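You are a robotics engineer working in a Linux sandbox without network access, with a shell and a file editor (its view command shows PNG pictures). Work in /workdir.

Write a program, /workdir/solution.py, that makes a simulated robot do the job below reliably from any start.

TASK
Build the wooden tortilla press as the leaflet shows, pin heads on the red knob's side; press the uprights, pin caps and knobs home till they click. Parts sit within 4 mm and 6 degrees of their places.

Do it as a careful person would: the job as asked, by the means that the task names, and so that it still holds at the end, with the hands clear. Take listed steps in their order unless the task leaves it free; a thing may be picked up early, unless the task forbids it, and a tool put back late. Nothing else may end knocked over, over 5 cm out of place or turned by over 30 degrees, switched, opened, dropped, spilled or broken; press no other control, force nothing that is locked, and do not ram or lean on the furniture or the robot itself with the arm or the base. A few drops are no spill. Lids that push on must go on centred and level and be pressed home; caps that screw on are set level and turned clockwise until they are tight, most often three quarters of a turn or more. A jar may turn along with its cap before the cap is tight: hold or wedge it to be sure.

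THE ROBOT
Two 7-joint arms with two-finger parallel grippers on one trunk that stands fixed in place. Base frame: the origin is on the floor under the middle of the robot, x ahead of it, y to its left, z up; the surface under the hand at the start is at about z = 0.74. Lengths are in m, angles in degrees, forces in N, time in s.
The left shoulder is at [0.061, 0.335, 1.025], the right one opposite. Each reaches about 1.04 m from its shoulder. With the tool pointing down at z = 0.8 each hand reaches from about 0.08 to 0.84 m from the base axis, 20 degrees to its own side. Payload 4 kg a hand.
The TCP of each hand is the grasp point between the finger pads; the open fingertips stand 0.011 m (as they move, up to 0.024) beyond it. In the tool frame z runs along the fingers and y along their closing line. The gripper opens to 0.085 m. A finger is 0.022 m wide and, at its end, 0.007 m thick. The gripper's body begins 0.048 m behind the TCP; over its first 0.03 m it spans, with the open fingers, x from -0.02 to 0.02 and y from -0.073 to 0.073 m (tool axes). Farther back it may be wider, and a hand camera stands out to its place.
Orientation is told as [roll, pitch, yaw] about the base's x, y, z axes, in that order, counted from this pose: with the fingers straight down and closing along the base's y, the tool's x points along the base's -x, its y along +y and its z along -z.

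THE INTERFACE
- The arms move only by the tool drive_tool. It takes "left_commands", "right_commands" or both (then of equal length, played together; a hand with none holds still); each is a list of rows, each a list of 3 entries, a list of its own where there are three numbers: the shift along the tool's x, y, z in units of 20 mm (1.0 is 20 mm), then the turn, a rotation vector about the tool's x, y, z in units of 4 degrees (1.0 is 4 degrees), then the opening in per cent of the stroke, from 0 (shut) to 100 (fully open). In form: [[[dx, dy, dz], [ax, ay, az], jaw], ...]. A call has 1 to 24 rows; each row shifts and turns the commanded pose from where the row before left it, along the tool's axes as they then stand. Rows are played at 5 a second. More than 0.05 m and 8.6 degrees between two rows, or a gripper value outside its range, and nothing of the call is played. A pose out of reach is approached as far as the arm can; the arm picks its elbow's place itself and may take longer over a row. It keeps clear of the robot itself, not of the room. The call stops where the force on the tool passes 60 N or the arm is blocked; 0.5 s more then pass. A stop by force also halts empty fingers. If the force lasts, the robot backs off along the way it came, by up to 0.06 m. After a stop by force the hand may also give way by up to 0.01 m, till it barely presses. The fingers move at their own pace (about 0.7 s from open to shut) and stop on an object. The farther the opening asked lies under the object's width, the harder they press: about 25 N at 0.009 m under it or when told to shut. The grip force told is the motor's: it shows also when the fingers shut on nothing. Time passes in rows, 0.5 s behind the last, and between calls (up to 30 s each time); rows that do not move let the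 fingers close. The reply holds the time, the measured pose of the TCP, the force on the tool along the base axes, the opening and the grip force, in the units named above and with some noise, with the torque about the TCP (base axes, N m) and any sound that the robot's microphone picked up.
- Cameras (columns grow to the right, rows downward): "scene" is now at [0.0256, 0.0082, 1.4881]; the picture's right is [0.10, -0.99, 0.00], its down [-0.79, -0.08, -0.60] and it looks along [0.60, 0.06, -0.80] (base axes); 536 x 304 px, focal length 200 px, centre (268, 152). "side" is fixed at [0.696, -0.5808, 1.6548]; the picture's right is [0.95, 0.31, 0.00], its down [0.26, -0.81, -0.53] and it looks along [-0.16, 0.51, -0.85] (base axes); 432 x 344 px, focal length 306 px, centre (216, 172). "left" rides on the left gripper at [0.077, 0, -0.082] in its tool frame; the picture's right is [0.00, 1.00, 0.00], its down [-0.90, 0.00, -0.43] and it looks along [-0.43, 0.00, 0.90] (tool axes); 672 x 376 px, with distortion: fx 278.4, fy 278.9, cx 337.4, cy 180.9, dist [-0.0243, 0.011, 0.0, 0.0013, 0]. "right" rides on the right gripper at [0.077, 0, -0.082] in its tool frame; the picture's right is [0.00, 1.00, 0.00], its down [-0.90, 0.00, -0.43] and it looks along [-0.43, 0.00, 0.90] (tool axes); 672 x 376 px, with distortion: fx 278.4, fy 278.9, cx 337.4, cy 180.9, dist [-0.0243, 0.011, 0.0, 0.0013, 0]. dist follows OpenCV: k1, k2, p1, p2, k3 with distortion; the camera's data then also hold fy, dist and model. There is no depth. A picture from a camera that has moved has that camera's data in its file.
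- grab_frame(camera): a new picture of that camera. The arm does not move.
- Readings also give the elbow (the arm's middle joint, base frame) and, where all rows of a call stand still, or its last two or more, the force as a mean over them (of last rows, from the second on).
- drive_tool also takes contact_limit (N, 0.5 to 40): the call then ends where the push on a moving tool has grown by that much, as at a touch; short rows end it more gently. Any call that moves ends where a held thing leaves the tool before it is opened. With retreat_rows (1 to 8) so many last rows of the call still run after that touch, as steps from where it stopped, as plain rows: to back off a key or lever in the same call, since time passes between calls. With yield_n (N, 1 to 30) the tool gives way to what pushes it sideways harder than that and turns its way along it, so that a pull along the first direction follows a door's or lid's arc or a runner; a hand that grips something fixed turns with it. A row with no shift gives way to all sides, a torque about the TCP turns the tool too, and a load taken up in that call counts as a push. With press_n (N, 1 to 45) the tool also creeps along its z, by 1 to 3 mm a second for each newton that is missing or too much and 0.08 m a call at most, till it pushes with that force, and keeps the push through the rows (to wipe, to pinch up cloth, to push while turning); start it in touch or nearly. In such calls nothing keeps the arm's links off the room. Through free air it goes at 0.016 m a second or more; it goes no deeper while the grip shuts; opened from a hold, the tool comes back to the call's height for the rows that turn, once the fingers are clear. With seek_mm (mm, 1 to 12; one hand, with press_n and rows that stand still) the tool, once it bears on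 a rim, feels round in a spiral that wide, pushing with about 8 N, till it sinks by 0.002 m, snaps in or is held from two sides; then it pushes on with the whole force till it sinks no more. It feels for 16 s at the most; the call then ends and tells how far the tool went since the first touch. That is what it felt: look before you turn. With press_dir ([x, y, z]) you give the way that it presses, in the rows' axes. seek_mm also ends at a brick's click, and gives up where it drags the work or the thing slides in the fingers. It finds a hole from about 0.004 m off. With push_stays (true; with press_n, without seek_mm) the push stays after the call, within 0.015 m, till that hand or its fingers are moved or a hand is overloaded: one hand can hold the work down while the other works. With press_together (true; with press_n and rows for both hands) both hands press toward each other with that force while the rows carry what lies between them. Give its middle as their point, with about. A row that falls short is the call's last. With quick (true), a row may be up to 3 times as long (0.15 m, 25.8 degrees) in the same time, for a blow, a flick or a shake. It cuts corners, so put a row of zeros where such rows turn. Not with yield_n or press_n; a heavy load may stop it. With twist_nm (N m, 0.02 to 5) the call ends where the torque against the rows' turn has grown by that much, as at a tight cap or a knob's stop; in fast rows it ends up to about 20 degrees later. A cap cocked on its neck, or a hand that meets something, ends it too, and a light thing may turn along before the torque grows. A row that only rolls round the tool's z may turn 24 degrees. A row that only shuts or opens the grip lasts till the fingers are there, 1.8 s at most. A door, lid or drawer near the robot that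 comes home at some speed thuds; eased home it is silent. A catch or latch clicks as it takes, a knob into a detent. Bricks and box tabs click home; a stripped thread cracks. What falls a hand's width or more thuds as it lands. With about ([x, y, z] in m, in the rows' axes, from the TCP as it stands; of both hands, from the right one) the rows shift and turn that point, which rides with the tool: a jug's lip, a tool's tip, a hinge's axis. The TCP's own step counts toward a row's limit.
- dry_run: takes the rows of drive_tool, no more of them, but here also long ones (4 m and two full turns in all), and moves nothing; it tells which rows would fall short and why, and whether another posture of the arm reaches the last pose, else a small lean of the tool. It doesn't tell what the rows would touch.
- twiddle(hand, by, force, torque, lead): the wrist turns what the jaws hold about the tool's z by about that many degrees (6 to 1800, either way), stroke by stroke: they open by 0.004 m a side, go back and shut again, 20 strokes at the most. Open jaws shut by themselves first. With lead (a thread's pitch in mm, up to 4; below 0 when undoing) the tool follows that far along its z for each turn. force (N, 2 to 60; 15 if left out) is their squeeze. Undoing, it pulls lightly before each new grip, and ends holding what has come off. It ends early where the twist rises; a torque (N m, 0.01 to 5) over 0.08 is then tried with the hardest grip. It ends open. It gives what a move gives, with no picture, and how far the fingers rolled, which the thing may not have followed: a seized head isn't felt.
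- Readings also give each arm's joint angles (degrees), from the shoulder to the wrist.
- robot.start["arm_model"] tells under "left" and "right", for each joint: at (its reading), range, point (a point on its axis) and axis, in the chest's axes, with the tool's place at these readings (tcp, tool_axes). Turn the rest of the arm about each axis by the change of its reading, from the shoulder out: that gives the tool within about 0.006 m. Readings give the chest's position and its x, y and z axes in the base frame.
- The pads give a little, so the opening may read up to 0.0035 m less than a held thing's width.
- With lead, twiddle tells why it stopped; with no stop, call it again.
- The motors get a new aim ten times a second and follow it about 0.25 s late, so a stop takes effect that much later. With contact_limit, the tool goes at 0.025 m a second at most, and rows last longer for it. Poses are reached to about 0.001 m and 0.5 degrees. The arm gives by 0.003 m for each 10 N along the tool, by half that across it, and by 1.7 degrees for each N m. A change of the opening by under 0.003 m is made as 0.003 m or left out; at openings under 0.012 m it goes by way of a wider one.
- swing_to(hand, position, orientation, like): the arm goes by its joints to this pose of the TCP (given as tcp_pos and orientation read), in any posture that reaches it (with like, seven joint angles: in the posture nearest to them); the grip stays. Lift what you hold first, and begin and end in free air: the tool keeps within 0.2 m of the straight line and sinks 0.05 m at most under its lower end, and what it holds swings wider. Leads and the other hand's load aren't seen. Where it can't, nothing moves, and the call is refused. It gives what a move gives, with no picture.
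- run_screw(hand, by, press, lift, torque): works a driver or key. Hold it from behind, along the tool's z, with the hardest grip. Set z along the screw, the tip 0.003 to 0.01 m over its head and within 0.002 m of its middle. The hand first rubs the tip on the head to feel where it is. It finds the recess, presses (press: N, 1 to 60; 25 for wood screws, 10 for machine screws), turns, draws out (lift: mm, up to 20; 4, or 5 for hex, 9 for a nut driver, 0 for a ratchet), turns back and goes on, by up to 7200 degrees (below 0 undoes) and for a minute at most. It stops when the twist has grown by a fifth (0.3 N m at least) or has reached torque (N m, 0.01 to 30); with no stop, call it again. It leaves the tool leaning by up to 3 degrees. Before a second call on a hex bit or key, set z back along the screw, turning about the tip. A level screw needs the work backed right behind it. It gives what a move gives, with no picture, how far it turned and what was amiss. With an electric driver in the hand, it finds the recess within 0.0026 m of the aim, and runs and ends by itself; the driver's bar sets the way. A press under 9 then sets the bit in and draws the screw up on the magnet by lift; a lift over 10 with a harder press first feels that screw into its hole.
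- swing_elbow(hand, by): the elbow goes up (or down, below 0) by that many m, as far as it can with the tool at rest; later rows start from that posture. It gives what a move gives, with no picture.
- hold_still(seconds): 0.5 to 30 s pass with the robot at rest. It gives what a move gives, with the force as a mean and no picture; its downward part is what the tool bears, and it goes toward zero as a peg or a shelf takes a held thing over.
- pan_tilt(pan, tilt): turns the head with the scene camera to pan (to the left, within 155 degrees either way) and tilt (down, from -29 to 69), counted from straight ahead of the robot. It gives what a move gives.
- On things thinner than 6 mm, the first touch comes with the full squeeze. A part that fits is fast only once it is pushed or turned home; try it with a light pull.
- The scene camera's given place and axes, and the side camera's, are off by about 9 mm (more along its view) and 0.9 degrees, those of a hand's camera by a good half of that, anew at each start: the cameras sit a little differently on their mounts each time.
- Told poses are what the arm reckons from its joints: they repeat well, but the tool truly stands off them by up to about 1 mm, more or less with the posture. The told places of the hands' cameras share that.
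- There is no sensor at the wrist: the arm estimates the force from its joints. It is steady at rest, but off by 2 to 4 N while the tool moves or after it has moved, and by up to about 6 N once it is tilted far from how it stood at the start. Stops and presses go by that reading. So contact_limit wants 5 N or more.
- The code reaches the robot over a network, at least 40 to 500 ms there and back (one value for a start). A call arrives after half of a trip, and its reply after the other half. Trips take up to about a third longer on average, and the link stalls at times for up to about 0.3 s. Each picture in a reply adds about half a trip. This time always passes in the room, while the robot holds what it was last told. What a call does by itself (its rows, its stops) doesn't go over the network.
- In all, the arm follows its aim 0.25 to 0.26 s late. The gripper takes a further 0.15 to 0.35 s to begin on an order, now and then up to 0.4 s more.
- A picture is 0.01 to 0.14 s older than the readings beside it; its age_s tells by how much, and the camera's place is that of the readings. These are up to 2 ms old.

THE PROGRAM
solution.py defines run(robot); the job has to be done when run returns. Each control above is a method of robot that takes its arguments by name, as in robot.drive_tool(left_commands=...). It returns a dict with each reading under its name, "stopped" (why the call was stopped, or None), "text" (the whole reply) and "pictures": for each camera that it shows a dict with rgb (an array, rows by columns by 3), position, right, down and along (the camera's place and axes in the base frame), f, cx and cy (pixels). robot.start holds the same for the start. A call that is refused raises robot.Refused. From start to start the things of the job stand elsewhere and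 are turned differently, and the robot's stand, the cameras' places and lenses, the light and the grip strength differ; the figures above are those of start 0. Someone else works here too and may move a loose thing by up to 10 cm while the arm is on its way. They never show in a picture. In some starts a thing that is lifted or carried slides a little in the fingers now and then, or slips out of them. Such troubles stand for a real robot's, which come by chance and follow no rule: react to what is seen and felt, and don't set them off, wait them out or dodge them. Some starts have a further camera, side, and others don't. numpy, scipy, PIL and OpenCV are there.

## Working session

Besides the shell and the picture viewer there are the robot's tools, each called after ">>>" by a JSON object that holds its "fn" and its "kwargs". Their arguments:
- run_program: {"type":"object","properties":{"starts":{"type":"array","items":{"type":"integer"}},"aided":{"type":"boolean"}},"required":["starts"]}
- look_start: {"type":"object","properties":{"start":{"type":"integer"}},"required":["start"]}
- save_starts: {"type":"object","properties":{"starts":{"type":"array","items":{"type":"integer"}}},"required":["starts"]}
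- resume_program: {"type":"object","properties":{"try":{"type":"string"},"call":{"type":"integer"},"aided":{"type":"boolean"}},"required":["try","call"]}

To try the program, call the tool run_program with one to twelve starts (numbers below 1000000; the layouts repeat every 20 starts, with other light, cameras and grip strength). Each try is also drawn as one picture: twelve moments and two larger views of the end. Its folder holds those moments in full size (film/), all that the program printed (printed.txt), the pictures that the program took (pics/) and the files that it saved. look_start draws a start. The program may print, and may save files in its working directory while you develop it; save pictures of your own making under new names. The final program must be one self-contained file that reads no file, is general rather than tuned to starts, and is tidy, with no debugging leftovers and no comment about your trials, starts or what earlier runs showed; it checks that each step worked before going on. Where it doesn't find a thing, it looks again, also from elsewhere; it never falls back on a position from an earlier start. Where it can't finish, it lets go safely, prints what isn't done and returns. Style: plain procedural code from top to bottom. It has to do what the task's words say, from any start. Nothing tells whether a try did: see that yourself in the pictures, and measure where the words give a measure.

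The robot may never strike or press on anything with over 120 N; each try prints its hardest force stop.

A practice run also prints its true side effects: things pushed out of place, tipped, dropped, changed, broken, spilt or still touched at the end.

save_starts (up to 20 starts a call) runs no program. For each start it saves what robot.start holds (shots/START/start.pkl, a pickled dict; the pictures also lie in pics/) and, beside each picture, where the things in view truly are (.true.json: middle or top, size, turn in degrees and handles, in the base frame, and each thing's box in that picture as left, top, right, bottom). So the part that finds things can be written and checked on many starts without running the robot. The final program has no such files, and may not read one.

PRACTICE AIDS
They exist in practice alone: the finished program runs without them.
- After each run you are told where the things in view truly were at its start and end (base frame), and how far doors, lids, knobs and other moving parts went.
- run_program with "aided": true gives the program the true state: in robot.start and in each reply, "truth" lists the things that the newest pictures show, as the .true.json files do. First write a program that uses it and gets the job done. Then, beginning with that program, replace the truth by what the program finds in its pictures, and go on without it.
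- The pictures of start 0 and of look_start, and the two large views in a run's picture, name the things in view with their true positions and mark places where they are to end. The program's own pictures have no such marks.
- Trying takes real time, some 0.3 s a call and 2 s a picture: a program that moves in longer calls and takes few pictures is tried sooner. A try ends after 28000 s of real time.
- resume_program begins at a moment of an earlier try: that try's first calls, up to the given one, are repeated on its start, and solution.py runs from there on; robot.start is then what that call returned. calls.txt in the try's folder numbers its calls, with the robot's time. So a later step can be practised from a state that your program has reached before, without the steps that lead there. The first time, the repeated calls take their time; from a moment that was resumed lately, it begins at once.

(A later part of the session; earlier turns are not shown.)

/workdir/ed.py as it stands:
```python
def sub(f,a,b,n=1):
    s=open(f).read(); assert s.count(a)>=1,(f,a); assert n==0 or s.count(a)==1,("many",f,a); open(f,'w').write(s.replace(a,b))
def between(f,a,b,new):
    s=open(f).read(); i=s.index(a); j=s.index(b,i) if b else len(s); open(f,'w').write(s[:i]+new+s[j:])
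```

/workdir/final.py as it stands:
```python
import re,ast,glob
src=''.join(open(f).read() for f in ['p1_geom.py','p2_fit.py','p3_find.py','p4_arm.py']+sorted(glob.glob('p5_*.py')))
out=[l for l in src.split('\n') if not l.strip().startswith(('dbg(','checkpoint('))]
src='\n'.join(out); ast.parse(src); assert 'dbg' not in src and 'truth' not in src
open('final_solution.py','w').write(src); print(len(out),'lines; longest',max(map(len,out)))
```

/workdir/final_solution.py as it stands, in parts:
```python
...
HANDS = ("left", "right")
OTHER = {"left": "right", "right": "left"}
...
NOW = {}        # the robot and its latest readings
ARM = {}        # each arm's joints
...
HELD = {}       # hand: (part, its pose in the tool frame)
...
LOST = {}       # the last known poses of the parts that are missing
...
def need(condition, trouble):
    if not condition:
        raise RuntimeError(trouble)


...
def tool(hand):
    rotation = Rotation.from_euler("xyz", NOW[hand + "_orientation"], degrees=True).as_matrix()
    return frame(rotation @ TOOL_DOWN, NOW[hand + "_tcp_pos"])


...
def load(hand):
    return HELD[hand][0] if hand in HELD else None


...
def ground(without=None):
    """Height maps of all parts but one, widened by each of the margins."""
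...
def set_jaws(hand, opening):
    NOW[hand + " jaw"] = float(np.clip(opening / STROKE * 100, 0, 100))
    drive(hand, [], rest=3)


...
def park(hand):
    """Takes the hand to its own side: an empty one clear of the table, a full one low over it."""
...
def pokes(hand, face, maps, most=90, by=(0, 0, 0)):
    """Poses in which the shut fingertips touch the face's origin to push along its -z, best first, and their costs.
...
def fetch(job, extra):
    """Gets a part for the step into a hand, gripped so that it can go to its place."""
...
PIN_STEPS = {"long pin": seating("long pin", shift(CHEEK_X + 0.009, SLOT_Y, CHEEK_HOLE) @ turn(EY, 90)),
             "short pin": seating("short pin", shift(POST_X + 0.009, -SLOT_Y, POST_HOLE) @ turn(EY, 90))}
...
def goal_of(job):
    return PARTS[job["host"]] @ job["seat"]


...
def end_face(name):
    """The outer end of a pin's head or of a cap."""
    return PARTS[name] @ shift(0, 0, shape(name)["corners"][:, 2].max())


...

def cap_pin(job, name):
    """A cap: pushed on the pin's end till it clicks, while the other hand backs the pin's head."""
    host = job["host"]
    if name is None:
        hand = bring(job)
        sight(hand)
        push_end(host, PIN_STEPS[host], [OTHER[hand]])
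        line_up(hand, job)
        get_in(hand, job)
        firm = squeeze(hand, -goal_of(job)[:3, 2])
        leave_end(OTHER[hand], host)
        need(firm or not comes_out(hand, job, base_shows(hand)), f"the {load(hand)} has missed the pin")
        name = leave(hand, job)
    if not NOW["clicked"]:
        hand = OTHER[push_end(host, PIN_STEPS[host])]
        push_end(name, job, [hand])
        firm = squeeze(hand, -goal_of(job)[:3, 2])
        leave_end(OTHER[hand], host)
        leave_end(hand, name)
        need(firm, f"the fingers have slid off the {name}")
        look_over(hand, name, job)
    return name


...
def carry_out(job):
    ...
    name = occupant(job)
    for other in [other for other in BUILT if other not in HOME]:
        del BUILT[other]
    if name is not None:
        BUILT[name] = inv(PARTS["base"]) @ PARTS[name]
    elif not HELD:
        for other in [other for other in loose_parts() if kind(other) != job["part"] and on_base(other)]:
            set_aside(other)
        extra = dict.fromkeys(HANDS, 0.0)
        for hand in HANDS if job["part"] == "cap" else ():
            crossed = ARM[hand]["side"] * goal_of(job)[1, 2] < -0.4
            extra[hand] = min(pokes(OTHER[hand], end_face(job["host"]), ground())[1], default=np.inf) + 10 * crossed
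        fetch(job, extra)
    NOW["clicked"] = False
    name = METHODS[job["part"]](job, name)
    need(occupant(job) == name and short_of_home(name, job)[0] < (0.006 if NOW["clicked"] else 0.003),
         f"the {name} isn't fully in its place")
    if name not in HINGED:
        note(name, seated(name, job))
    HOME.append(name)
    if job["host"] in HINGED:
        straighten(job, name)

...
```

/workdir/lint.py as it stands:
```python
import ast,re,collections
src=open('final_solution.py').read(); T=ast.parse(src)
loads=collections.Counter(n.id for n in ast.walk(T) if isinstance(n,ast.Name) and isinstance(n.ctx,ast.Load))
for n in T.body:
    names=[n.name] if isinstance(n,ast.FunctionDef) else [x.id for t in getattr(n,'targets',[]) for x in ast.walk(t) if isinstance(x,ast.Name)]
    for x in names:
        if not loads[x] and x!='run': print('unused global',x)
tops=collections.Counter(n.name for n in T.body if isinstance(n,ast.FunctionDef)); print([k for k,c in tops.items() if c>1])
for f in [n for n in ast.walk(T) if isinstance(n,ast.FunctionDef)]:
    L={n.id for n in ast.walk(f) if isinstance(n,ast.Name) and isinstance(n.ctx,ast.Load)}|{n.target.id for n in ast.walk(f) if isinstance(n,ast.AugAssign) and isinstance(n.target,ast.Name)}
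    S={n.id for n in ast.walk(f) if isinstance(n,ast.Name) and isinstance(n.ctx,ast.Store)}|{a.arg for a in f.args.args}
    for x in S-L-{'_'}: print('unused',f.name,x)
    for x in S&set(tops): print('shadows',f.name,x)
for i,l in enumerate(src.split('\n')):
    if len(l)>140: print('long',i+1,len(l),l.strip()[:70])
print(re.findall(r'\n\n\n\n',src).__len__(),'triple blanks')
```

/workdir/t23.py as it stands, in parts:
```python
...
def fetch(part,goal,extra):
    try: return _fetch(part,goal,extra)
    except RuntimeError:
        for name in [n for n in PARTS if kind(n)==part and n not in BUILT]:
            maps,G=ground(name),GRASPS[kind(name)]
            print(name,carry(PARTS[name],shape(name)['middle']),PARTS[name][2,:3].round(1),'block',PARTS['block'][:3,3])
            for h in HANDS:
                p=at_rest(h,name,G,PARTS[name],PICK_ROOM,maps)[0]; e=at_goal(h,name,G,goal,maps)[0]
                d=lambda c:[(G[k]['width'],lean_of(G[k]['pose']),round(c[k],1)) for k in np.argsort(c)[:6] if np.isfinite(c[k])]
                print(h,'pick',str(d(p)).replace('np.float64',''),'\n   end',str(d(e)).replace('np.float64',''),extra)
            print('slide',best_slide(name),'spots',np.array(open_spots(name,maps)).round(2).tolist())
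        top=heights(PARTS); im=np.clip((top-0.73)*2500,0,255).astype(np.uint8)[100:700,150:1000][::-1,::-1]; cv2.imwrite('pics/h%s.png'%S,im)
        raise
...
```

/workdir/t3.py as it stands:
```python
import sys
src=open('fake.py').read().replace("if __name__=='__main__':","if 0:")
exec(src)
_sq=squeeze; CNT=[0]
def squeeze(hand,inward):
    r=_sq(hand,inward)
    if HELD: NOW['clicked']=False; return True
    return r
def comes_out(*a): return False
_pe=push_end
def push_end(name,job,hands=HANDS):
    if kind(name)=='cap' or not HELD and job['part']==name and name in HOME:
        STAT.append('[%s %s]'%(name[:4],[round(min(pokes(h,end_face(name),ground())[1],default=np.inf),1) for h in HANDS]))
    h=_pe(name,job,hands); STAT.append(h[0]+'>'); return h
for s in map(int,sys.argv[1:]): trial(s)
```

```bash
cd /workdir; cat > e.py <<'E'
from ed import *
f='p5_c_task.py'
sub(f,'''def cap_pin(job, name):''','''def backing_costs(job):
    """For each hand that might push the cap, what it costs the other one to back the pin's head. The arms shouldn't cross."""
    return {hand: min(pokes(OTHER[hand], end_face(job["host"]), ground())[1], default=np.inf)
            + 10 * (ARM[hand]["side"] * goal_of(job)[1, 2] < -0.4) for hand in HANDS}


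def cap_pin(job, name):''')
sub(f,'''        hand = OTHER[push_end(host, PIN_STEPS[host])]
        push_end(name, job, [hand])
''','''        costs = backing_costs(job)
        job["last hand"] = hand = min(HANDS, key=lambda h: costs[h] + 3 * (h == job.get("last hand")))
        park(hand)
        push_end(host, PIN_STEPS[host], [OTHER[hand]])
        push_end(name, job, [hand])
''')
between(f,'        extra = dict.fromkeys(HANDS, 0.0)\n','    NOW["clicked"] = False\n','''        fetch(job, backing_costs(job) if job["part"] == "cap" else dict.fromkeys(HANDS, 0.0))
''')
E
python3 e.py; python3 final.py; python3 lint.py; diff final_043.py final_solution.py; cat build.sh; cat main.py | head -20
cat > main_slip.py <<'E'

_get_in = get_in
_steps = leaflet_steps
def leaflet_steps(): return _steps()[:5]
def get_in(hand, job):
    _get_in(hand, job)
    if job["part"] == "cap" and not job.get("slipped"):
        job["slipped"] = True
        LOST[load(hand)] = tool(hand) @ HELD[hand][1]; del HELD[hand]
        set_jaws(hand, job["opening"])
        need(False, "test: cap let go on the pin")
E
./build.sh main_slip.py; tail -15 solution.py; (timeout 100 python3 t3.py 4 > o1.txt 2>&1 & timeout 100 python3 t3.py 6 > o2.txt 2>&1; wait); cat o1.txt o2.txt | grep -v drag | sed 's/np.float64//g' | cut -c1-420
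```

```text
2563 lines; longest 140
[]
0 triple blanks
2420a2421,2426
> def backing_costs(job):
>     """For each hand that might push the cap, what it costs the other one to back the pin's head. The arms shouldn't cross."""
>     return {hand: min(pokes(OTHER[hand], end_face(job["host"]), ground())[1], default=np.inf)
>             + 10 * (ARM[hand]["side"] * goal_of(job)[1, 2] < -0.4) for hand in HANDS}
> 
> 
2435c2441,2444
<         hand = OTHER[push_end(host, PIN_STEPS[host])]
---
>         costs = backing_costs(job)
>         job["last hand"] = hand = min(HANDS, key=lambda h: costs[h] + 3 * (h == job.get("last hand")))
>         park(hand)
>         push_end(host, PIN_STEPS[host], [OTHER[hand]])
2476,2480c2485
<         extra = dict.fromkeys(HANDS, 0.0)
<         for hand in HANDS if job["part"] == "cap" else ():
<             crossed = ARM[hand]["side"] * goal_of(job)[1, 2] < -0.4
<             extra[hand] = min(pokes(OTHER[hand], end_face(job["host"]), ground())[1], default=np.inf) + 10 * crossed
<         fetch(job, extra)
---
>         fetch(job, backing_costs(job) if job["part"] == "cap" else dict.fromkeys(HANDS, 0.0))
#!/bin/bash
# dev build: parts + dbg + given main [+ checkpoint file]
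cat p1_geom.py p2_fit.py p3_find.py p4_arm.py p5_*.py dbg.py ${1:-main.py} > solution.py
if [ -n "$2" ]; then echo "_CK='$(base64 -w0 $2)'" >> solution.py; fi
python3 -c "import ast;ast.parse(open('solution.py').read())" && wc -l solution.py
MOST_TROUBLES = 4
2682 solution.py
def dev_start(robot, steps):
    if "_CK" in globals(): steps += restore(robot)["steps"]
    if "_MORE" in globals(): del steps[len(HOME) + _MORE:]
    return "start"

_get_in = get_in
_steps = leaflet_steps
def leaflet_steps(): return _steps()[:5]
def get_in(hand, job):
    _get_in(hand, job)
    if job["part"] == "cap" and not job.get("slipped"):
        job["slipped"] = True
        LOST[load(hand)] = tool(hand) @ HELD[hand][1]; del HELD[hand]
        set_jaws(hand, job["opening"])
        need(False, "test: cap let go on the pin")
START 4 The press is built.
  t=708 cpu=36 calls=402 swings=5/1 | lba:0.2 lch:0.5 rch:2.9L rch:0.8 lpl:0.5 rlo:1.6 r> lca:4.1 r> [long [(1.4), (1.2)]] r> [cap  [(1.2), (1.3)]] l> rre:0.3 rpo:0.3 rpo:3.0L lpo:0.9 lle:0.8 lsh:1.3 l> lca:2.8 r> [shor [(1.4), (1.2)]] r> [cap  [(1.3), (1.4)]] l> rgr:0.3
START 6 The press is built.
  t=747 cpu=39 calls=426 swings=2/0 | lba:0.1 rch:3.0 rch:3.1L rch:0.8 lpl:0.5 llo:2.7L llo:1.3 l> rca:3.4 l> [long [(1.1), (2.0)]] l> [cap  [(1.3), (1.3)]] r> lre:0.1 rpo:0.5 rpo:5.8L lpo:2.1 lle:0.9 lsh:2.6L lsh:1.2 l> rca:2.9 l> [shor [(1.2), (1.5)]] l> [cap  [(1.2), (1.3)]] r> rgr:0.2 | refused
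```

>>> {"fn": "run_program", "kwargs": {"starts": [124,126], "aided": true}}

```text
start 124: the program ran to its end; ended at 810 s after 481 calls; force stops 0; side effects: none; picture: runs/044_start124/film.png
truly, at the start (base frame, m): tortilla press base middle [0.603, 0.024, 0.756], turned -113.0 degrees; long pin middle [0.57, -0.288, 0.802], turned -90.0 degrees; short pin middle [0.57, -0.345, 0.79], turned -90.0 degrees; press plate middle [0.589, 0.361, 0.769], turned -82.0 degrees; press lever middle [0.575, 0.221, 0.765], turned -89.0 degrees; hinge cheek middle [0.73, -0.145, 0.749], turned 113.0 degrees; hinge cheek middle [0.645, -0.232, 0.778], turned -90.0 degrees; lever post middle [0.706, -0.289, 0.788], turned -36.0 degrees; lever post middle [0.723, -0.361, 0.749], turned -74.0 degrees; pin cap middle [0.57, -0.232, 0.776], turned -90.0 degrees; pin cap middle [0.57, -0.175, 0.776], turned -90.0 degrees; small red knob middle [0.505, -0.205, 0.782], turned -90.0 degrees; large green knob middle [0.505, -0.31, 0.786], turned -90.0 degrees; socket block middle [0.575, -0.26, 0.754], turned -90.0 degrees; parts board middle [0.574, 0.326, 0.743], turned -89.0 degrees
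truly, at the end (base frame, m): tortilla press base middle [0.552, 0.026, 0.756], turned -113.0 degrees; long pin middle [0.653, -0.019, 0.791], turned -23.0 degrees; short pin middle [0.57, -0.345, 0.79], turned -90.0 degrees; press plate middle [0.571, 0.018, 0.795], turned -113.0 degrees; press lever middle [0.575, 0.221, 0.765], turned -89.0 degrees; hinge cheek middle [0.64, -0.048, 0.782], turned -113.0 degrees; hinge cheek middle [0.667, 0.015, 0.782], turned -113.0 degrees; lever post middle [0.706, -0.289, 0.788], turned -36.0 degrees; lever post middle [0.723, -0.361, 0.749], turned -74.0 degrees; pin cap middle [0.57, -0.232, 0.776], turned -90.0 degrees; pin cap middle [0.673, 0.03, 0.791], turned -23.0 degrees; small red knob middle [0.505, -0.205, 0.782], turned -90.0 degrees; large green knob middle [0.505, -0.31, 0.786], turned -90.0 degrees
Trouble: test: cap let go on the pin
The press is built.

start 126: the program ran to its end; ended at 929 s after 548 calls; force stops 0; side effects: none; picture: runs/044_start126/film.png
truly, at the start (base frame, m): tortilla press base middle [0.661, 0.07, 0.756], turned 5.0 degrees; long pin middle [0.62, -0.238, 0.802], turned -90.0 degrees; short pin middle [0.62, -0.295, 0.79], turned -90.0 degrees; press plate middle [0.543, 0.41, 0.769], turned -83.0 degrees; press lever middle [0.624, 0.265, 0.765], turned -90.0 degrees; hinge cheek middle [0.779, -0.113, 0.749], turned 32.0 degrees; hinge cheek middle [0.781, -0.177, 0.749], turned -156.0 degrees; lever post middle [0.763, -0.273, 0.749], turned 107.0 degrees; lever post middle [0.695, -0.295, 0.798], turned -90.0 degrees; pin cap middle [0.62, -0.182, 0.776], turned -90.0 degrees; pin cap middle [0.62, -0.125, 0.776], turned -90.0 degrees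; small red knob middle [0.555, -0.155, 0.782], turned -90.0 degrees; large green knob middle [0.555, -0.26, 0.786], turned -90.0 degrees; parts board middle [0.625, 0.37, 0.743], turned -90.0 degrees
truly, at the end (base frame, m): tortilla press base middle [0.596, 0.073, 0.756], turned 6.0 degrees; long pin middle [0.586, 0.182, 0.791], turned 97.0 degrees; short pin middle [0.62, -0.295, 0.79], turned -90.0 degrees; press plate middle [0.594, 0.093, 0.795], turned 6.0 degrees; press lever middle [0.624, 0.265, 0.765], turned -90.0 degrees; hinge cheek middle [0.618, 0.186, 0.782], turned -174.0 degrees; hinge cheek middle [0.55, 0.178, 0.782], turned -174.0 degrees; lever post middle [0.763, -0.273, 0.749], turned 107.0 degrees; lever post middle [0.695, -0.295, 0.798], turned -90.0 degrees; pin cap middle [0.62, -0.182, 0.776], turned -90.0 degrees; pin cap middle [0.533, 0.176, 0.792], turned 96.0 degrees; small red knob middle [0.555, -0.155, 0.782], turned -90.0 degrees; large green knob middle [0.555, -0.26, 0.786], turned -90.0 degrees
Trouble: test: cap let go on the pin
The press is built.
```

```bash
cd /workdir; for s in 124 126; do grep -A60 "TROUBLE" runs/044_start$s/log.txt | grep -i "poke\|pushed\|squeeze\|snap\|click\|sits\|STEP" | cut -c1-150; echo; done; python3 final.py; python3 lint.py; cp final_solution.py solution.py; cp final_solution.py final_045.py; grep -c "dbg\|test:" solution.py; grep -n "open(\|pickle\|truth\|import " solution.py; python3 -c "import solution"
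```

```text
[422 699s/81] STEP 3 long pin
[422 699s/81] CHECKPOINT step
[424 705s/81] poke long pin left 33 1.1792
[433 717s/82] pushed [-0.   0.   0.6] [0. 0.] [-0.7  0.2  0.5]
[438 723s/82] sits long pin [-0.2  0.1  0.8] [0. 0.] long pin err [-0.4 -0.7  1. ] tilt 90/90
[438 723s/82] STEP 4 cap
[438 723s/82] CHECKPOINT step
[444 748s/83] poke long pin right 33 1.3851
[453 760s/84] pushed [-0.   0.  -0.3] [-0. -0.] [ 0.  -0.5 -0.8]
[456 767s/84] poke cap 2 left 45 1.2962
[465 780s/84] pushed [0. 0. 2.] [0. 0.] [ 0.   3.3 -2.5]
[466 782s/84] squeeze 14 (array([ 1.9, 10.9, -1.2]), array([-2.7, -6.5,  0. ]), array([0.6849, 0.0622, 0.8014])) (array([ -4.4, -10.5,   1.6]), array(
[467 784s/84]    drive_tool {} ['heard: snap']
[467 784s/84] squeeze 22 (array([ 5.8, 18.5, -1.8]), array([ -6. , -12.8,   0.7]), array([0.6838, 0.0623, 0.8016])) (array([ -9.2, -18.6,   2. ]), arr
[475 796s/85] sits cap 2 [ 0.7 -0.6 -0. ] [ 0. -0.] cap 2 err [0.7 0.3 0.5] tilt 90/90

[494 839s/106] STEP 3 long pin
[494 839s/106] CHECKPOINT step
[496 847s/106] poke long pin left 21 1.3213
[505 859s/106] pushed [ 0.  -0.  -0.1] [-0.  0.] [ 2.1  1.2 -0.8]
[510 864s/107] sits long pin [0.5 0.3 0.2] [0. 0.] long pin err [-0.2 -0.5 -0.5] tilt 90/90
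[510 864s/107] STEP 4 cap
[510 864s/107] CHECKPOINT step
[512 867s/107] poke long pin left 21 1.1503
[520 877s/107] pushed [ 0.  0. -0.] [-0.  0.] [ 4.3 -1.1 -0.1]
[523 887s/108] poke cap 1 right 45 1.2997
[532 899s/108] pushed [ 0.  -0.   3.1] [0. 0.] [-5.6 -4.3 -0.3]
[533 901s/108]    drive_tool {} ['heard: snap']
[533 901s/108] squeeze 14 (array([14.8,  0.6, -3. ]), array([-7. , -0.8, -0. ]), array([0.6564, 0.1951, 0.8132])) (array([-14.9,  -7. ,   2.8]), array
[541 911s/108] sits cap 1 [-0.5  0.8  0.8] [-0.  0.] cap 1 err [ 0.1  0.4 -0.7] tilt 90/90

2563 lines; longest 140
[]
0 triple blanks
0
7:import cv2
8:import numpy as np
9:from scipy.spatial import ConvexHull
10:from scipy.spatial.transform import Rotation
```

>>> {"fn": "run_program", "kwargs": {"starts": [135,136,137,138,139,140,141,142,143,144,145,146]}}

```text
start 135: the program ran to its end; ended at 1073 s after 773 calls; force stops 0; side effects: none; picture: runs/045_start135/film.png
truly, at the start (base frame, m): tortilla press base middle [0.559, -0.009, 0.756], turned -93.0 degrees; long pin middle [0.57, -0.338, 0.802], turned -90.0 degrees; short pin middle [0.57, -0.395, 0.79], turned -90.0 degrees; press plate middle [0.506, 0.296, 0.769], turned -84.0 degrees; press lever middle [0.574, 0.165, 0.765], turned -90.0 degrees; hinge cheek middle [0.718, -0.243, 0.749], turned -152.0 degrees; hinge cheek middle [0.645, -0.282, 0.778], turned -90.0 degrees; lever post middle [0.654, -0.152, 0.749], turned -10.0 degrees; lever post middle [0.718, -0.408, 0.749], turned -100.0 degrees; pin cap middle [0.57, -0.282, 0.776], turned -90.0 degrees; pin cap middle [0.57, -0.225, 0.776], turned -90.0 degrees; small red knob middle [0.505, -0.255, 0.782], turned -90.0 degrees; large green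 knob middle [0.505, -0.36, 0.786], turned -90.0 degrees; socket block middle [0.575, -0.31, 0.754], turned -90.0 degrees; parts board middle [0.575, 0.27, 0.743], turned -90.0 degrees
truly, at the end (base frame, m): tortilla press base middle [0.562, 0.017, 0.756], turned -95.0 degrees; long pin middle [0.671, 0.004, 0.791], turned 174.0 degrees; short pin middle [0.452, 0.026, 0.831], turned -7.0 degrees; press plate middle [0.583, 0.015, 0.795], turned -96.0 degrees; press lever middle [0.57, 0.016, 0.838], turned -95.0 degrees; hinge cheek middle [0.668, -0.027, 0.782], turned -95.0 degrees; hinge cheek middle [0.674, 0.04, 0.782], turned -96.0 degrees; lever post middle [0.45, 0.005, 0.802], turned -95.0 degrees; lever post middle [0.454, 0.049, 0.802], turned 85.0 degrees; pin cap middle [0.676, 0.057, 0.792], turned -5.0 degrees; pin cap middle [0.456, 0.067, 0.831], turned -5.0 degrees; small red knob middle [0.499, -0.035, 0.807], turned -97.0 degrees; large green knob middle [0.679, 0.006, 0.863], turned -96.0 degrees
The press is built.

start 136: the program ran to its end; ended at 1181 s after 759 calls; force stops 0; side effects: none; picture: runs/045_start136/film.png
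truly, at the start (base frame, m): tortilla press base middle [0.624, 0.0, 0.756], turned -100.0 degrees; long pin middle [0.562, -0.348, 0.802], turned -94.0 degrees; short pin middle [0.558, -0.404, 0.79], turned -94.0 degrees; press plate middle [0.583, 0.324, 0.769], turned -2.0 degrees; press lever middle [0.59, 0.179, 0.765], turned -83.0 degrees; hinge cheek middle [0.729, -0.179, 0.749], turned -121.0 degrees; hinge cheek middle [0.705, -0.391, 0.749], turned -148.0 degrees; lever post middle [0.669, -0.163, 0.749], turned -170.0 degrees; lever post middle [0.633, -0.41, 0.798], turned -94.0 degrees; pin cap middle [0.566, -0.292, 0.776], turned -94.0 degrees; pin cap middle [0.571, -0.235, 0.776], turned -94.0 degrees; small red knob middle [0.504, -0.26, 0.782], turned -94.0 degrees; large green knob middle [0.496, -0.365, 0.786], turned -94.0 degrees; socket block middle [0.569, -0.32, 0.754], turned -94.0 degrees; parts board middle [0.579, 0.284, 0.743], turned -83.0 degrees
truly, at the end (base frame, m): tortilla press base middle [0.563, 0.001, 0.756], turned -100.0 degrees; long pin middle [0.671, -0.02, 0.792], turned 170.0 degrees; short pin middle [0.454, 0.019, 0.831], turned -11.0 degrees; press plate middle [0.584, -0.002, 0.795], turned -100.0 degrees; press lever middle [0.572, 0.0, 0.838], turned -99.0 degrees; hinge cheek middle [0.665, -0.052, 0.782], turned -100.0 degrees; hinge cheek middle [0.677, 0.015, 0.782], turned -100.0 degrees; lever post middle [0.451, -0.001, 0.802], turned -100.0 degrees; lever post middle [0.458, 0.042, 0.802], turned -100.0 degrees; pin cap middle [0.462, 0.06, 0.831], turned -10.0 degrees; pin cap middle [0.68, 0.032, 0.791], turned 170.0 degrees; small red knob middle [0.497, -0.045, 0.807], turned -75.0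 degrees; large green knob middle [0.68, -0.018, 0.863], turned -89.0 degrees
The press is built.

start 137: the program ran to its end; ended at 1257 s after 760 calls; force stops 0; side effects: none; picture: runs/045_start137/film.png
truly, at the start (base frame, m): tortilla press base middle [0.678, 0.159, 0.756], turned 89.0 degrees; long pin middle [0.622, -0.193, 0.802], turned -93.0 degrees; short pin middle [0.619, -0.25, 0.79], turned -93.0 degrees; press plate middle [0.565, 0.462, 0.769], turned -99.0 degrees; press lever middle [0.619, 0.313, 0.765], turned -91.0 degrees; hinge cheek middle [0.711, 0.0, 0.749], turned -70.0 degrees; hinge cheek middle [0.757, 0.011, 0.749], turned -161.0 degrees; lever post middle [0.761, -0.091, 0.749], turned 90.0 degrees; lever post middle [0.694, -0.253, 0.798], turned -93.0 degrees; pin cap middle [0.625, -0.137, 0.776], turned -93.0 degrees; pin cap middle [0.628, -0.08, 0.776], turned -93.0 degrees; small red knob middle [0.561, -0.106, 0.782], turned -93.0 degrees; large green knob middle [0.556, -0.211, 0.786], turned -93.0 degrees; socket block middle [0.628, -0.165, 0.754], turned -93.0 degrees
truly, at the end (base frame, m): tortilla press base middle [0.607, 0.16, 0.756], turned 89.0 degrees; long pin middle [0.496, 0.164, 0.792], turned -2.0 degrees; short pin middle [0.717, 0.16, 0.831], turned -1.0 degrees; press plate middle [0.586, 0.16, 0.795], turned 88.0 degrees; press lever middle [0.598, 0.161, 0.838], turned 88.0 degrees; hinge cheek middle [0.496, 0.128, 0.782], turned -91.0 degrees; hinge cheek middle [0.497, 0.196, 0.782], turned -91.0 degrees; lever post middle [0.716, 0.135, 0.802], turned -91.0 degrees; lever post middle [0.717, 0.179, 0.802], turned -91.0 degrees; pin cap middle [0.716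, 0.118, 0.831], turned 179.0 degrees; pin cap middle [0.495, 0.111, 0.792], turned 0.0 degrees; small red knob middle [0.665, 0.215, 0.807], turned -64.0 degrees; large green knob middle [0.489, 0.164, 0.863], turned -93.0 degrees
Trouble: the cheek 1 isn't where it was
The press is built.

start 138: the program ran to its end; ended at 1170 s after 867 calls; force stops 0; side effects: none; picture: runs/045_start138/film.png
truly, at the start (base frame, m): tortilla press base middle [0.507, 0.051, 0.756], turned -80.0 degrees; long pin middle [0.471, -0.283, 0.802], turned -94.0 degrees; short pin middle [0.467, -0.34, 0.79], turned -94.0 degrees; press plate middle [0.431, 0.37, 0.769], turned -21.0 degrees; press lever middle [0.474, 0.215, 0.765], turned -90.0 degrees; hinge cheek middle [0.603, -0.266, 0.749], turned -79.0 degrees; hinge cheek middle [0.57, -0.123, 0.749], turned 153.0 degrees; lever post middle [0.61, -0.19, 0.749], turned 72.0 degrees; lever post middle [0.542, -0.346, 0.798], turned -94.0 degrees; pin cap middle [0.475, -0.227, 0.776], turned -94.0 degrees; pin cap middle [0.479, -0.171, 0.776], turned -94.0 degrees; small red knob middle [0.412, -0.196, 0.782], turned -94.0 degrees; large green knob middle [0.405, -0.301, 0.786], turned -94.0 degrees; socket block middle [0.478, -0.256, 0.754], turned -94.0 degrees; parts board middle [0.475, 0.32, 0.743], turned -90.0 degrees
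truly, at the end (base frame, m): tortilla press base middle [0.507, 0.053, 0.756], turned -80.0 degrees; long pin middle [0.616, 0.069, 0.792], turned -170.0 degrees; short pin middle [0.4, 0.031, 0.832], turned 10.0 degrees; press plate middle [0.528, 0.057, 0.795], turned -80.0 degrees; press lever middle [0.517, 0.053, 0.838], turned -80.0 degrees; hinge cheek middle [0.61, 0.105, 0.782], turned 100.0 degrees; hinge cheek middle [0.621, 0.038, 0.782], turned 100.0 degrees; lever post middle [0.395, 0.055, 0.802], turned 99.0 degrees; lever post middle [0.403, 0.012, 0.802], turned -80.0 degrees; pin cap middle [0.393, 0.072, 0.832], turned 10.0 degrees; pin cap middle [0.607, 0.122, 0.792], turned -170.0 degrees; small red knob middle [0.461, -0.013, 0.807], turned -85.0 degrees; large green knob middle [0.625, 0.071, 0.863], turned 1.0 degrees; mill spindle middle [0.595, 0.598, 0.838], turned -90.0 degrees; crank washer middle [0.595, 0.648, 0.778], turned -90.0 degrees; parts board middle [0.475, 0.32, 0.743], turned -90.0 degrees
Trouble: the green knob isn't where it was
The press is built.

start 139: the program ran to its end; ended at 1262 s after 904 calls; force stops 0; side effects: none; picture: runs/045_start139/film.png
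truly, at the start (base frame, m): tortilla press base middle [0.589, -0.02, 0.756], turned 105.0 degrees; long pin middle [0.57, -0.338, 0.802], turned -90.0 degrees; short pin middle [0.57, -0.395, 0.79], turned -90.0 degrees; press plate middle [0.574, 0.303, 0.769], turned 95.0 degrees; press lever middle [0.574, 0.173, 0.765], turned -84.0 degrees; hinge cheek middle [0.735, -0.32, 0.749], turned 158.0 degrees; hinge cheek middle [0.699, -0.198, 0.749], turned -73.0 degrees; lever post middle [0.72, -0.255, 0.749], turned 52.0 degrees; lever post middle [0.711, -0.408, 0.749], turned 101.0 degrees; pin cap middle [0.57, -0.282, 0.776], turned -90.0 degrees; pin cap middle [0.57, -0.225, 0.776], turned -90.0 degrees; small red knob middle [0.505, -0.255, 0.782], turned -90.0 degrees; large green knob middle [0.505, -0.36, 0.786], turned -90.0 degrees; parts board middle [0.583, 0.295, 0.743], turned -81.0 degrees; socket block middle [0.575, -0.31, 0.754], turned -90.0 degrees
truly, at the end (base frame, m): tortilla press base middle [0.543, -0.02, 0.756], turned 105.0 degrees; long pin middle [0.436, -0.047, 0.791], turned 15.0 degrees; short pin middle [0.649, 0.009, 0.831], turned -165.0 degrees; press plate middle [0.524, -0.025, 0.795], turned 105.0 degrees; press lever middle [0.535, -0.022, 0.838], turned 104.0 degrees; hinge cheek middle [0.445, -0.081, 0.782], turned 104.0 degrees; hinge cheek middle [0.428, -0.015, 0.782], turned 105.0 degrees; lever post middle [0.644, 0.028, 0.802], turned 104.0 degrees; lever post middle [0.655, -0.014, 0.802], turned -75.0 degrees; pin cap middle [0.45, -0.099, 0.792], turned 15.0 degrees; pin cap middle [0.659, -0.031, 0.831], turned 15.0 degrees; small red knob middle [0.585, 0.051, 0.807], turned -79.0 degrees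; large green knob middle [0.429, -0.049, 0.863], turned -61.0 degrees
Trouble: the cheek 1 has slipped out of the fingers
Trouble: the base isn't where it was
Trouble: there is no place to lay the plate down
The press is built.

start 140: the program ran to its end; ended at 1292 s after 769 calls; force stops 0; side effects: none; picture: runs/045_start140/film.png
truly, at the start (base frame, m): tortilla press base middle [0.629, -0.008, 0.756], turned -83.0 degrees; long pin middle [0.556, -0.373, 0.802], turned -78.0 degrees; short pin middle [0.568, -0.429, 0.79], turned -78.0 degrees; press plate middle [0.537, 0.31, 0.769], turned -119.0 degrees; press lever middle [0.529, 0.141, 0.765], turned -92.0 degrees; hinge cheek middle [0.722, -0.244, 0.749], turned -75.0 degrees; hinge cheek middle [0.674, -0.152, 0.749], turned 28.0 degrees; lever post middle [0.701, -0.397, 0.749], turned 95.0 degrees; lever post middle [0.641, -0.413, 0.798], turned -78.0 degrees; pin cap middle [0.544, -0.318, 0.776], turned -78.0 degrees; pin cap middle [0.532, -0.263, 0.776], turned -78.0 degrees; small red knob middle [0.475, -0.306, 0.782], turned -78.0 degrees; large green knob middle [0.497, -0.408, 0.786], turned -78.0 degrees; socket block middle [0.555, -0.345, 0.754], turned -78.0 degrees; parts board middle [0.582, 0.278, 0.743], turned -87.0 degrees
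truly, at the end (base frame, m): tortilla press base middle [0.551, -0.007, 0.756], turned -83.0 degrees; long pin middle [0.661, 0.005, 0.791], turned -173.0 degrees; short pin middle [0.442, -0.022, 0.832], turned 7.0 degrees; press plate middle [0.572, -0.004, 0.795], turned -83.0 degrees; press lever middle [0.561, -0.005, 0.838], turned -83.0 degrees; hinge cheek middle [0.664, -0.028, 0.782], turned -83.0 degrees; hinge cheek middle [0.656, 0.04, 0.782], turned 96.0 degrees; lever post middle [0.439, 0.002, 0.802], turned 97.0 degrees; lever post middle [0.444, -0.042, 0.802], turned -83.0 degrees; pin cap middle [0.654, 0.058, 0.791], turned -173.0 degrees; pin cap middle [0.437, 0.019, 0.831], turned 7.0 degrees; small red knob middle [0.501, -0.072, 0.807], turned -70.0 degrees; large green knob middle [0.669, 0.009, 0.863], turned -85.0 degrees
Trouble: the cheek 2 isn't where it was
The press is built.

start 141: the program ran to its end; ended at 1278 s after 794 calls; force stops 0; side effects: none; picture: runs/045_start141/film.png
truly, at the start (base frame, m): tortilla press base middle [0.675, 0.103, 0.756], turned 97.0 degrees; long pin middle [0.62, -0.238, 0.802], turned -90.0 degrees; short pin middle [0.62, -0.295, 0.79], turned -90.0 degrees; press plate middle [0.652, 0.424, 0.769], turned 7.0 degrees; press lever middle [0.607, 0.282, 0.765], turned -88.0 degrees; hinge cheek middle [0.718, -0.056, 0.749], turned -165.0 degrees; hinge cheek middle [0.791, -0.18, 0.749], turned 109.0 degrees; lever post middle [0.794, -0.088, 0.749], turned -90.0 degrees; lever post middle [0.753, -0.3, 0.749], turned 94.0 degrees; pin cap middle [0.62, -0.182, 0.776], turned -90.0 degrees; pin cap middle [0.62, -0.125, 0.776], turned -90.0 degrees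; small red knob middle [0.555, -0.155, 0.782], turned -90.0 degrees; large green knob middle [0.555, -0.26, 0.786], turned -90.0 degrees; socket block middle [0.625, -0.21, 0.754], turned -90.0 degrees; parts board middle [0.604, 0.387, 0.743], turned -88.0 degrees
truly, at the end (base frame, m): tortilla press base middle [0.598, 0.104, 0.756], turned 97.0 degrees; long pin middle [0.489, 0.091, 0.791], turned 7.0 degrees; short pin middle [0.708, 0.121, 0.832], turned 7.0 degrees; press plate middle [0.579, 0.101, 0.795], turned 97.0 degrees; press lever middle [0.591, 0.103, 0.838], turned 98.0 degrees; hinge cheek middle [0.494, 0.056, 0.782], turned -82.0 degrees; hinge cheek middle [0.485, 0.124, 0.782], turned 97.0 degrees; lever post middle [0.705, 0.14, 0.802], turned 97.0 degrees; lever post middle [0.71, 0.096, 0.802], turned -83.0 degrees; pin cap middle [0.713, 0.08, 0.832], turned -173.0 degrees; pin cap middle [0.496, 0.038, 0.791], turned -173.0 degrees; small red knob middle [0.649, 0.168, 0.807], turned -83.0 degrees; large green knob middle [0.483, 0.088, 0.863], turned -128.0 degrees
The press is built.

start 142: the program ran to its end; ended at 1940 s after 1140 calls; force stops 0; side effects: none; picture: runs/045_start142/film.png
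truly, at the start (base frame, m): tortilla press base middle [0.661, -0.069, 0.756], turned -94.0 degrees; long pin middle [0.62, -0.388, 0.802], turned -90.0 degrees; short pin middle [0.62, -0.445, 0.79], turned -90.0 degrees; press plate middle [0.601, 0.267, 0.769], turned -85.0 degrees; press lever middle [0.636, 0.094, 0.764], turned -90.0 degrees; hinge cheek middle [0.773, -0.288, 0.749], turned 143.0 degrees; hinge cheek middle [0.708, -0.219, 0.749], turned 130.0 degrees; lever post middle [0.752, -0.349, 0.749], turned -89.0 degrees; lever post middle [0.778, -0.46, 0.749], turned 40.0 degrees; pin cap middle [0.62, -0.332, 0.776], turned -90.0 degrees; pin cap middle [0.62, -0.275, 0.776], turned -90.0 degrees; small red knob middle [0.555, -0.305, 0.782], turned -90.0 degrees; large green knob middle [0.555, -0.41, 0.786], turned -90.0 degrees; socket block middle [0.625, -0.36, 0.754], turned -90.0 degrees; parts board middle [0.604, 0.232, 0.743], turned -85.0 degrees
truly, at the end (base frame, m): tortilla press base middle [0.604, -0.053, 0.756], turned -90.0 degrees; long pin middle [0.715, -0.055, 0.792], turned 178.0 degrees; short pin middle [0.494, -0.054, 0.831], turned 0.0 degrees; press plate middle [0.625, -0.053, 0.795], turned -91.0 degrees; press lever middle [0.614, -0.054, 0.838], turned -91.0 degrees; hinge cheek middle [0.714, -0.088, 0.782], turned -90.0 degrees; hinge cheek middle [0.715, -0.02, 0.783], turned -90.0 degrees; lever post middle [0.494, -0.075, 0.802], turned -90.0 degrees; lever post middle [0.494, -0.031, 0.802], turned 90.0 degrees; pin cap middle [0.495, -0.012, 0.832], turned 0.0 degrees; pin cap middle [0.715, -0.002, 0.793], turned 175.0 degrees; small red knob middle [0.547, -0.11, 0.807], turned -75.0 degrees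; large green knob middle [0.723, -0.056, 0.863], turned -77.0 degrees
Trouble: the base isn't where it was
Trouble: the lever didn't slide as it should
Trouble: the lever didn't slide as it should
Trouble: the cap 2 isn't where it was
The press is built.

start 143: the program ran to its end; ended at 1038 s after 728 calls; force stops 0; side effects: none; picture: runs/045_start143/film.png
truly, at the start (base frame, m): tortilla press base middle [0.5, -0.058, 0.756], turned 81.0 degrees; long pin middle [0.461, -0.332, 0.802], turned -91.0 degrees; short pin middle [0.46, -0.389, 0.79], turned -91.0 degrees; press plate middle [0.459, 0.315, 0.769], turned -84.0 degrees; press lever middle [0.473, 0.176, 0.765], turned -84.0 degrees; hinge cheek middle [0.602, -0.279, 0.768], turned 60.0 degrees; hinge cheek middle [0.6, -0.235, 0.749], turned 103.0 degrees; lever post middle [0.601, -0.334, 0.749], turned -72.0 degrees; lever post middle [0.535, -0.39, 0.798], turned -91.0 degrees; pin cap middle [0.461, -0.276, 0.776], turned -91.0 degrees; pin cap middle [0.462, -0.219, 0.776], turned -91.0 degrees; small red knob middle [0.397, -0.249, 0.782], turned -91.0 degrees; large green knob middle [0.396, -0.354, 0.786], turned -91.0 degrees; socket block middle [0.466, -0.304, 0.754], turned -91.0 degrees; leaflet middle [0.822, -0.054, 0.873], turned -89.0 degrees; parts board middle [0.462, 0.28, 0.743], turned -84.0 degrees
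truly, at the end (base frame, m): tortilla press base middle [0.501, -0.058, 0.756], turned 81.0 degrees; long pin middle [0.393, -0.039, 0.791], turned -9.0 degrees; short pin middle [0.609, -0.074, 0.832], turned -9.0 degrees; press plate middle [0.481, -0.055, 0.795], turned 81.0 degrees; press lever middle [0.491, -0.056, 0.838], turned 81.0 degrees; hinge cheek middle [0.398, -0.007, 0.782], turned 81.0 degrees; hinge cheek middle [0.387, -0.074, 0.782], turned 80.0 degrees; lever post middle [0.606, -0.098, 0.802], turned -99.0 degrees; lever post middle [0.613, -0.054, 0.802], turned -99.0 degrees; pin cap middle [0.384, -0.092, 0.791], turned -9.0 degrees; pin cap middle [0.603, -0.115, 0.831], turned -9.0 degrees; small red knob middle [0.567, -0.01, 0.807], turned -70.0 degrees; large green knob middle [0.383, -0.039, 0.863], turned -145.0 degrees; mill spindle middle [0.595, 0.548, 0.838], turned -90.0 degrees; socket block middle [0.466, -0.304, 0.754], turned -91.0 degrees; spindle block middle [0.595, 0.57, 0.758], turned -90.0 degrees
The press is built.

start 144: the program ran to its end; ended at 1343 s after 929 calls; force stops 0; side effects: none; picture: runs/045_start144/film.png
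truly, at the start (base frame, m): tortilla press base middle [0.603, 0.024, 0.756], turned -113.0 degrees; long pin middle [0.57, -0.288, 0.802], turned -90.0 degrees; short pin middle [0.57, -0.345, 0.79], turned -90.0 degrees; press plate middle [0.589, 0.361, 0.769], turned -82.0 degrees; press lever middle [0.575, 0.221, 0.765], turned -89.0 degrees; hinge cheek middle [0.73, -0.145, 0.749], turned 113.0 degrees; hinge cheek middle [0.645, -0.232, 0.778], turned -90.0 degrees; lever post middle [0.706, -0.289, 0.788], turned -36.0 degrees; lever post middle [0.723, -0.361, 0.749], turned -74.0 degrees; pin cap middle [0.57, -0.232, 0.776], turned -90.0 degrees; pin cap middle [0.57, -0.175, 0.776], turned -90.0 degrees; small red knob middle [0.505, -0.205, 0.782], turned -90.0 degrees; large green knob middle [0.505, -0.31, 0.786], turned -90.0 degrees; socket block middle [0.575, -0.26, 0.754], turned -90.0 degrees; parts board middle [0.574, 0.326, 0.743], turned -89.0 degrees
truly, at the end (base frame, m): tortilla press base middle [0.558, 0.032, 0.756], turned -111.0 degrees; long pin middle [0.66, -0.009, 0.791], turned 159.0 degrees; short pin middle [0.454, 0.069, 0.831], turned 160.0 degrees; press plate middle [0.577, 0.026, 0.795], turned -111.0 degrees; press lever middle [0.565, 0.029, 0.838], turned -110.0 degrees; hinge cheek middle [0.649, -0.039, 0.782], turned 69.0 degrees; hinge cheek middle [0.673, 0.025, 0.782], turned -111.0 degrees; lever post middle [0.462, 0.091, 0.802], turned 70.0 degrees; lever post middle [0.447, 0.05, 0.802], turned -110.0 degrees; pin cap middle [0.468, 0.108, 0.831], turned -20.0 degrees; pin cap middle [0.679, 0.041, 0.791], turned -21.0 degrees; small red knob middle [0.484, -0.001, 0.807], turned -96.0 degrees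; large green knob middle [0.668, -0.009, 0.863], turned -34.0 degrees
Trouble: the cap 1 has slipped out of the fingers
Trouble: the lever has slipped out of the fingers
The press is built.

start 145: the program ran to its end; ended at 1338 s after 874 calls; force stops 0; side effects: none; picture: runs/045_start145/film.png
truly, at the start (base frame, m): tortilla press base middle [0.521, -0.005, 0.756], turned -96.0 degrees; long pin middle [0.475, -0.293, 0.802], turned -92.0 degrees; short pin middle [0.473, -0.35, 0.79], turned -92.0 degrees; press plate middle [0.465, 0.342, 0.769], turned -83.0 degrees; press lever middle [0.518, 0.161, 0.763], turned -95.0 degrees; hinge cheek middle [0.62, -0.163, 0.749], turned 22.0 degrees; hinge cheek middle [0.643, -0.219, 0.758], turned -91.0 degrees; lever post middle [0.615, -0.341, 0.749], turned -117.0 degrees; lever post middle [0.548, -0.352, 0.798], turned -92.0 degrees; pin cap middle [0.476, -0.237, 0.776], turned -92.0 degrees; pin cap middle [0.478, -0.18, 0.776], turned -92.0 degrees; small red knob middle [0.412, -0.208, 0.782], turned -92.0 degrees; large green knob middle [0.409, -0.313, 0.786], turned -92.0 degrees; socket block middle [0.481, -0.265, 0.754], turned -92.0 degrees; parts board middle [0.469, 0.307, 0.743], turned -83.0 degrees; leaflet middle [0.829, 0.061, 0.873], turned -98.0 degrees
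truly, at the end (base frame, m): tortilla press base middle [0.527, 0.029, 0.756], turned -95.0 degrees; long pin middle [0.637, 0.018, 0.792], turned 175.0 degrees; short pin middle [0.417, 0.037, 0.831], turned 175.0 degrees; press plate middle [0.548, 0.027, 0.795], turned -95.0 degrees; press lever middle [0.536, 0.029, 0.838], turned -95.0 degrees; hinge cheek middle [0.633, -0.014, 0.782], turned -95.0 degrees; hinge cheek middle [0.639, 0.053, 0.782], turned -95.0 degrees; lever post middle [0.415, 0.017, 0.802], turned -95.0 degrees; lever post middle [0.419, 0.061, 0.802], turned 85.0 degrees; pin cap middle [0.421, 0.078, 0.831], turned -5.0 degrees; pin cap middle [0.641, 0.072, 0.792], turned 175.0 degrees; small red knob middle [0.465, -0.024, 0.807], turned -97.0 degrees; large green knob middle [0.645, 0.02, 0.863], turned -68.0 degrees; mill spindle middle [0.595, 0.598, 0.838], turned -90.0 degrees; parts board middle [0.469, 0.307, 0.743], turned -83.0 degrees
Trouble: the long pin doesn't go into its place
The press is built.

start 146: the program ran to its end; ended at 1349 s after 818 calls; force stops 0; side effects: none; picture: runs/045_start146/film.png
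truly, at the start (base frame, m): tortilla press base middle [0.661, 0.07, 0.756], turned 5.0 degrees; long pin middle [0.62, -0.238, 0.802], turned -90.0 degrees; short pin middle [0.62, -0.295, 0.79], turned -90.0 degrees; press plate middle [0.543, 0.409, 0.769], turned -83.0 degrees; press lever middle [0.624, 0.265, 0.765], turned -90.0 degrees; hinge cheek middle [0.779, -0.114, 0.749], turned 32.0 degrees; hinge cheek middle [0.781, -0.177, 0.749], turned -156.0 degrees; lever post middle [0.763, -0.274, 0.749], turned 107.0 degrees; lever post middle [0.695, -0.295, 0.798], turned -90.0 degrees; pin cap middle [0.62, -0.182, 0.776], turned -90.0 degrees; pin cap middle [0.62, -0.125, 0.776], turned -90.0 degrees; small red knob middle [0.555, -0.155, 0.782], turned -90.0 degrees; large green knob middle [0.555, -0.26, 0.786], turned -90.0 degrees; parts board middle [0.625, 0.37, 0.743], turned -90.0 degrees
truly, at the end (base frame, m): tortilla press base middle [0.6, 0.069, 0.756], turned 10.0 degrees; long pin middle [0.583, 0.178, 0.791], turned -81.0 degrees; short pin middle [0.62, -0.039, 0.831], turned -81.0 degrees; press plate middle [0.598, 0.089, 0.795], turned 10.0 degrees; press lever middle [0.599, 0.078, 0.838], turned 9.0 degrees; hinge cheek middle [0.615, 0.183, 0.782], turned -171.0 degrees; hinge cheek middle [0.548, 0.172, 0.782], turned -171.0 degrees; lever post middle [0.596, -0.043, 0.802], turned -171.0 degrees; lever post middle [0.64, -0.035, 0.802], turned -171.0 degrees; pin cap middle [0.579, -0.046, 0.831], turned 99.0 degrees; pin cap middle [0.53, 0.169, 0.791], turned 100.0 degrees; small red knob middle [0.668, 0.022, 0.807], turned -79.0 degrees; large green knob middle [0.582, 0.186, 0.863], turned -66.0 degrees
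The press is built.
```

```bash
cd /workdir && cmp solution.py final_045.py && echo same && wc -l solution.py && python3 -c "import ast;ast.parse(open('solution.py').read());print('parses')" && ls runs | grep '^045' && ls runs/045_start142 && cat ends.py | head -80
```

```text
same
2562 solution.py
parses
045_start135
045_start136
045_start137
045_start138
045_start139
045_start140
045_start141
045_start142
045_start143
045_start144
045_start145
045_start146
calls.txt
film
film.png
pics
printed.txt
solution.py
from chk import *
import re
for l in open(sys.argv[1]):
    tag,t=l.split('|')
    report(tag,[dict(name=m[0].strip(),centre=eval(m[1]),yaw=float(m[2])) for m in re.findall(r'([a-z ]+) middle (\[.*?\]), turned (\S+)',t)])
```

```bash
cd /workdir && for d in runs/045_start*; do echo "== $d"; tail -n 4 $d/printed.txt; done; grep -n "open(\|pickle\|truth\|imwrite\|\.save(" solution.py
```

```text
== runs/045_start135
The press is built.
== runs/045_start136
The press is built.
== runs/045_start137
Trouble: the cheek 1 isn't where it was
The press is built.
== runs/045_start138
Trouble: the green knob isn't where it was
The press is built.
== runs/045_start139
Trouble: the cheek 1 has slipped out of the fingers
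Trouble: the base isn't where it was
Trouble: there is no place to lay the plate down
The press is built.
== runs/045_start140
Trouble: the cheek 2 isn't where it was
The press is built.
== runs/045_start141
The press is built.
== runs/045_start142
Trouble: the lever didn't slide as it should
Trouble: the lever didn't slide as it should
Trouble: the cap 2 isn't where it was
The press is built.
== runs/045_start143
The press is built.
== runs/045_start144
Trouble: the cap 1 has slipped out of the fingers
Trouble: the lever has slipped out of the fingers
The press is built.
== runs/045_start145
Trouble: the long pin doesn't go into its place
The press is built.
== runs/045_start146
The press is built.
```

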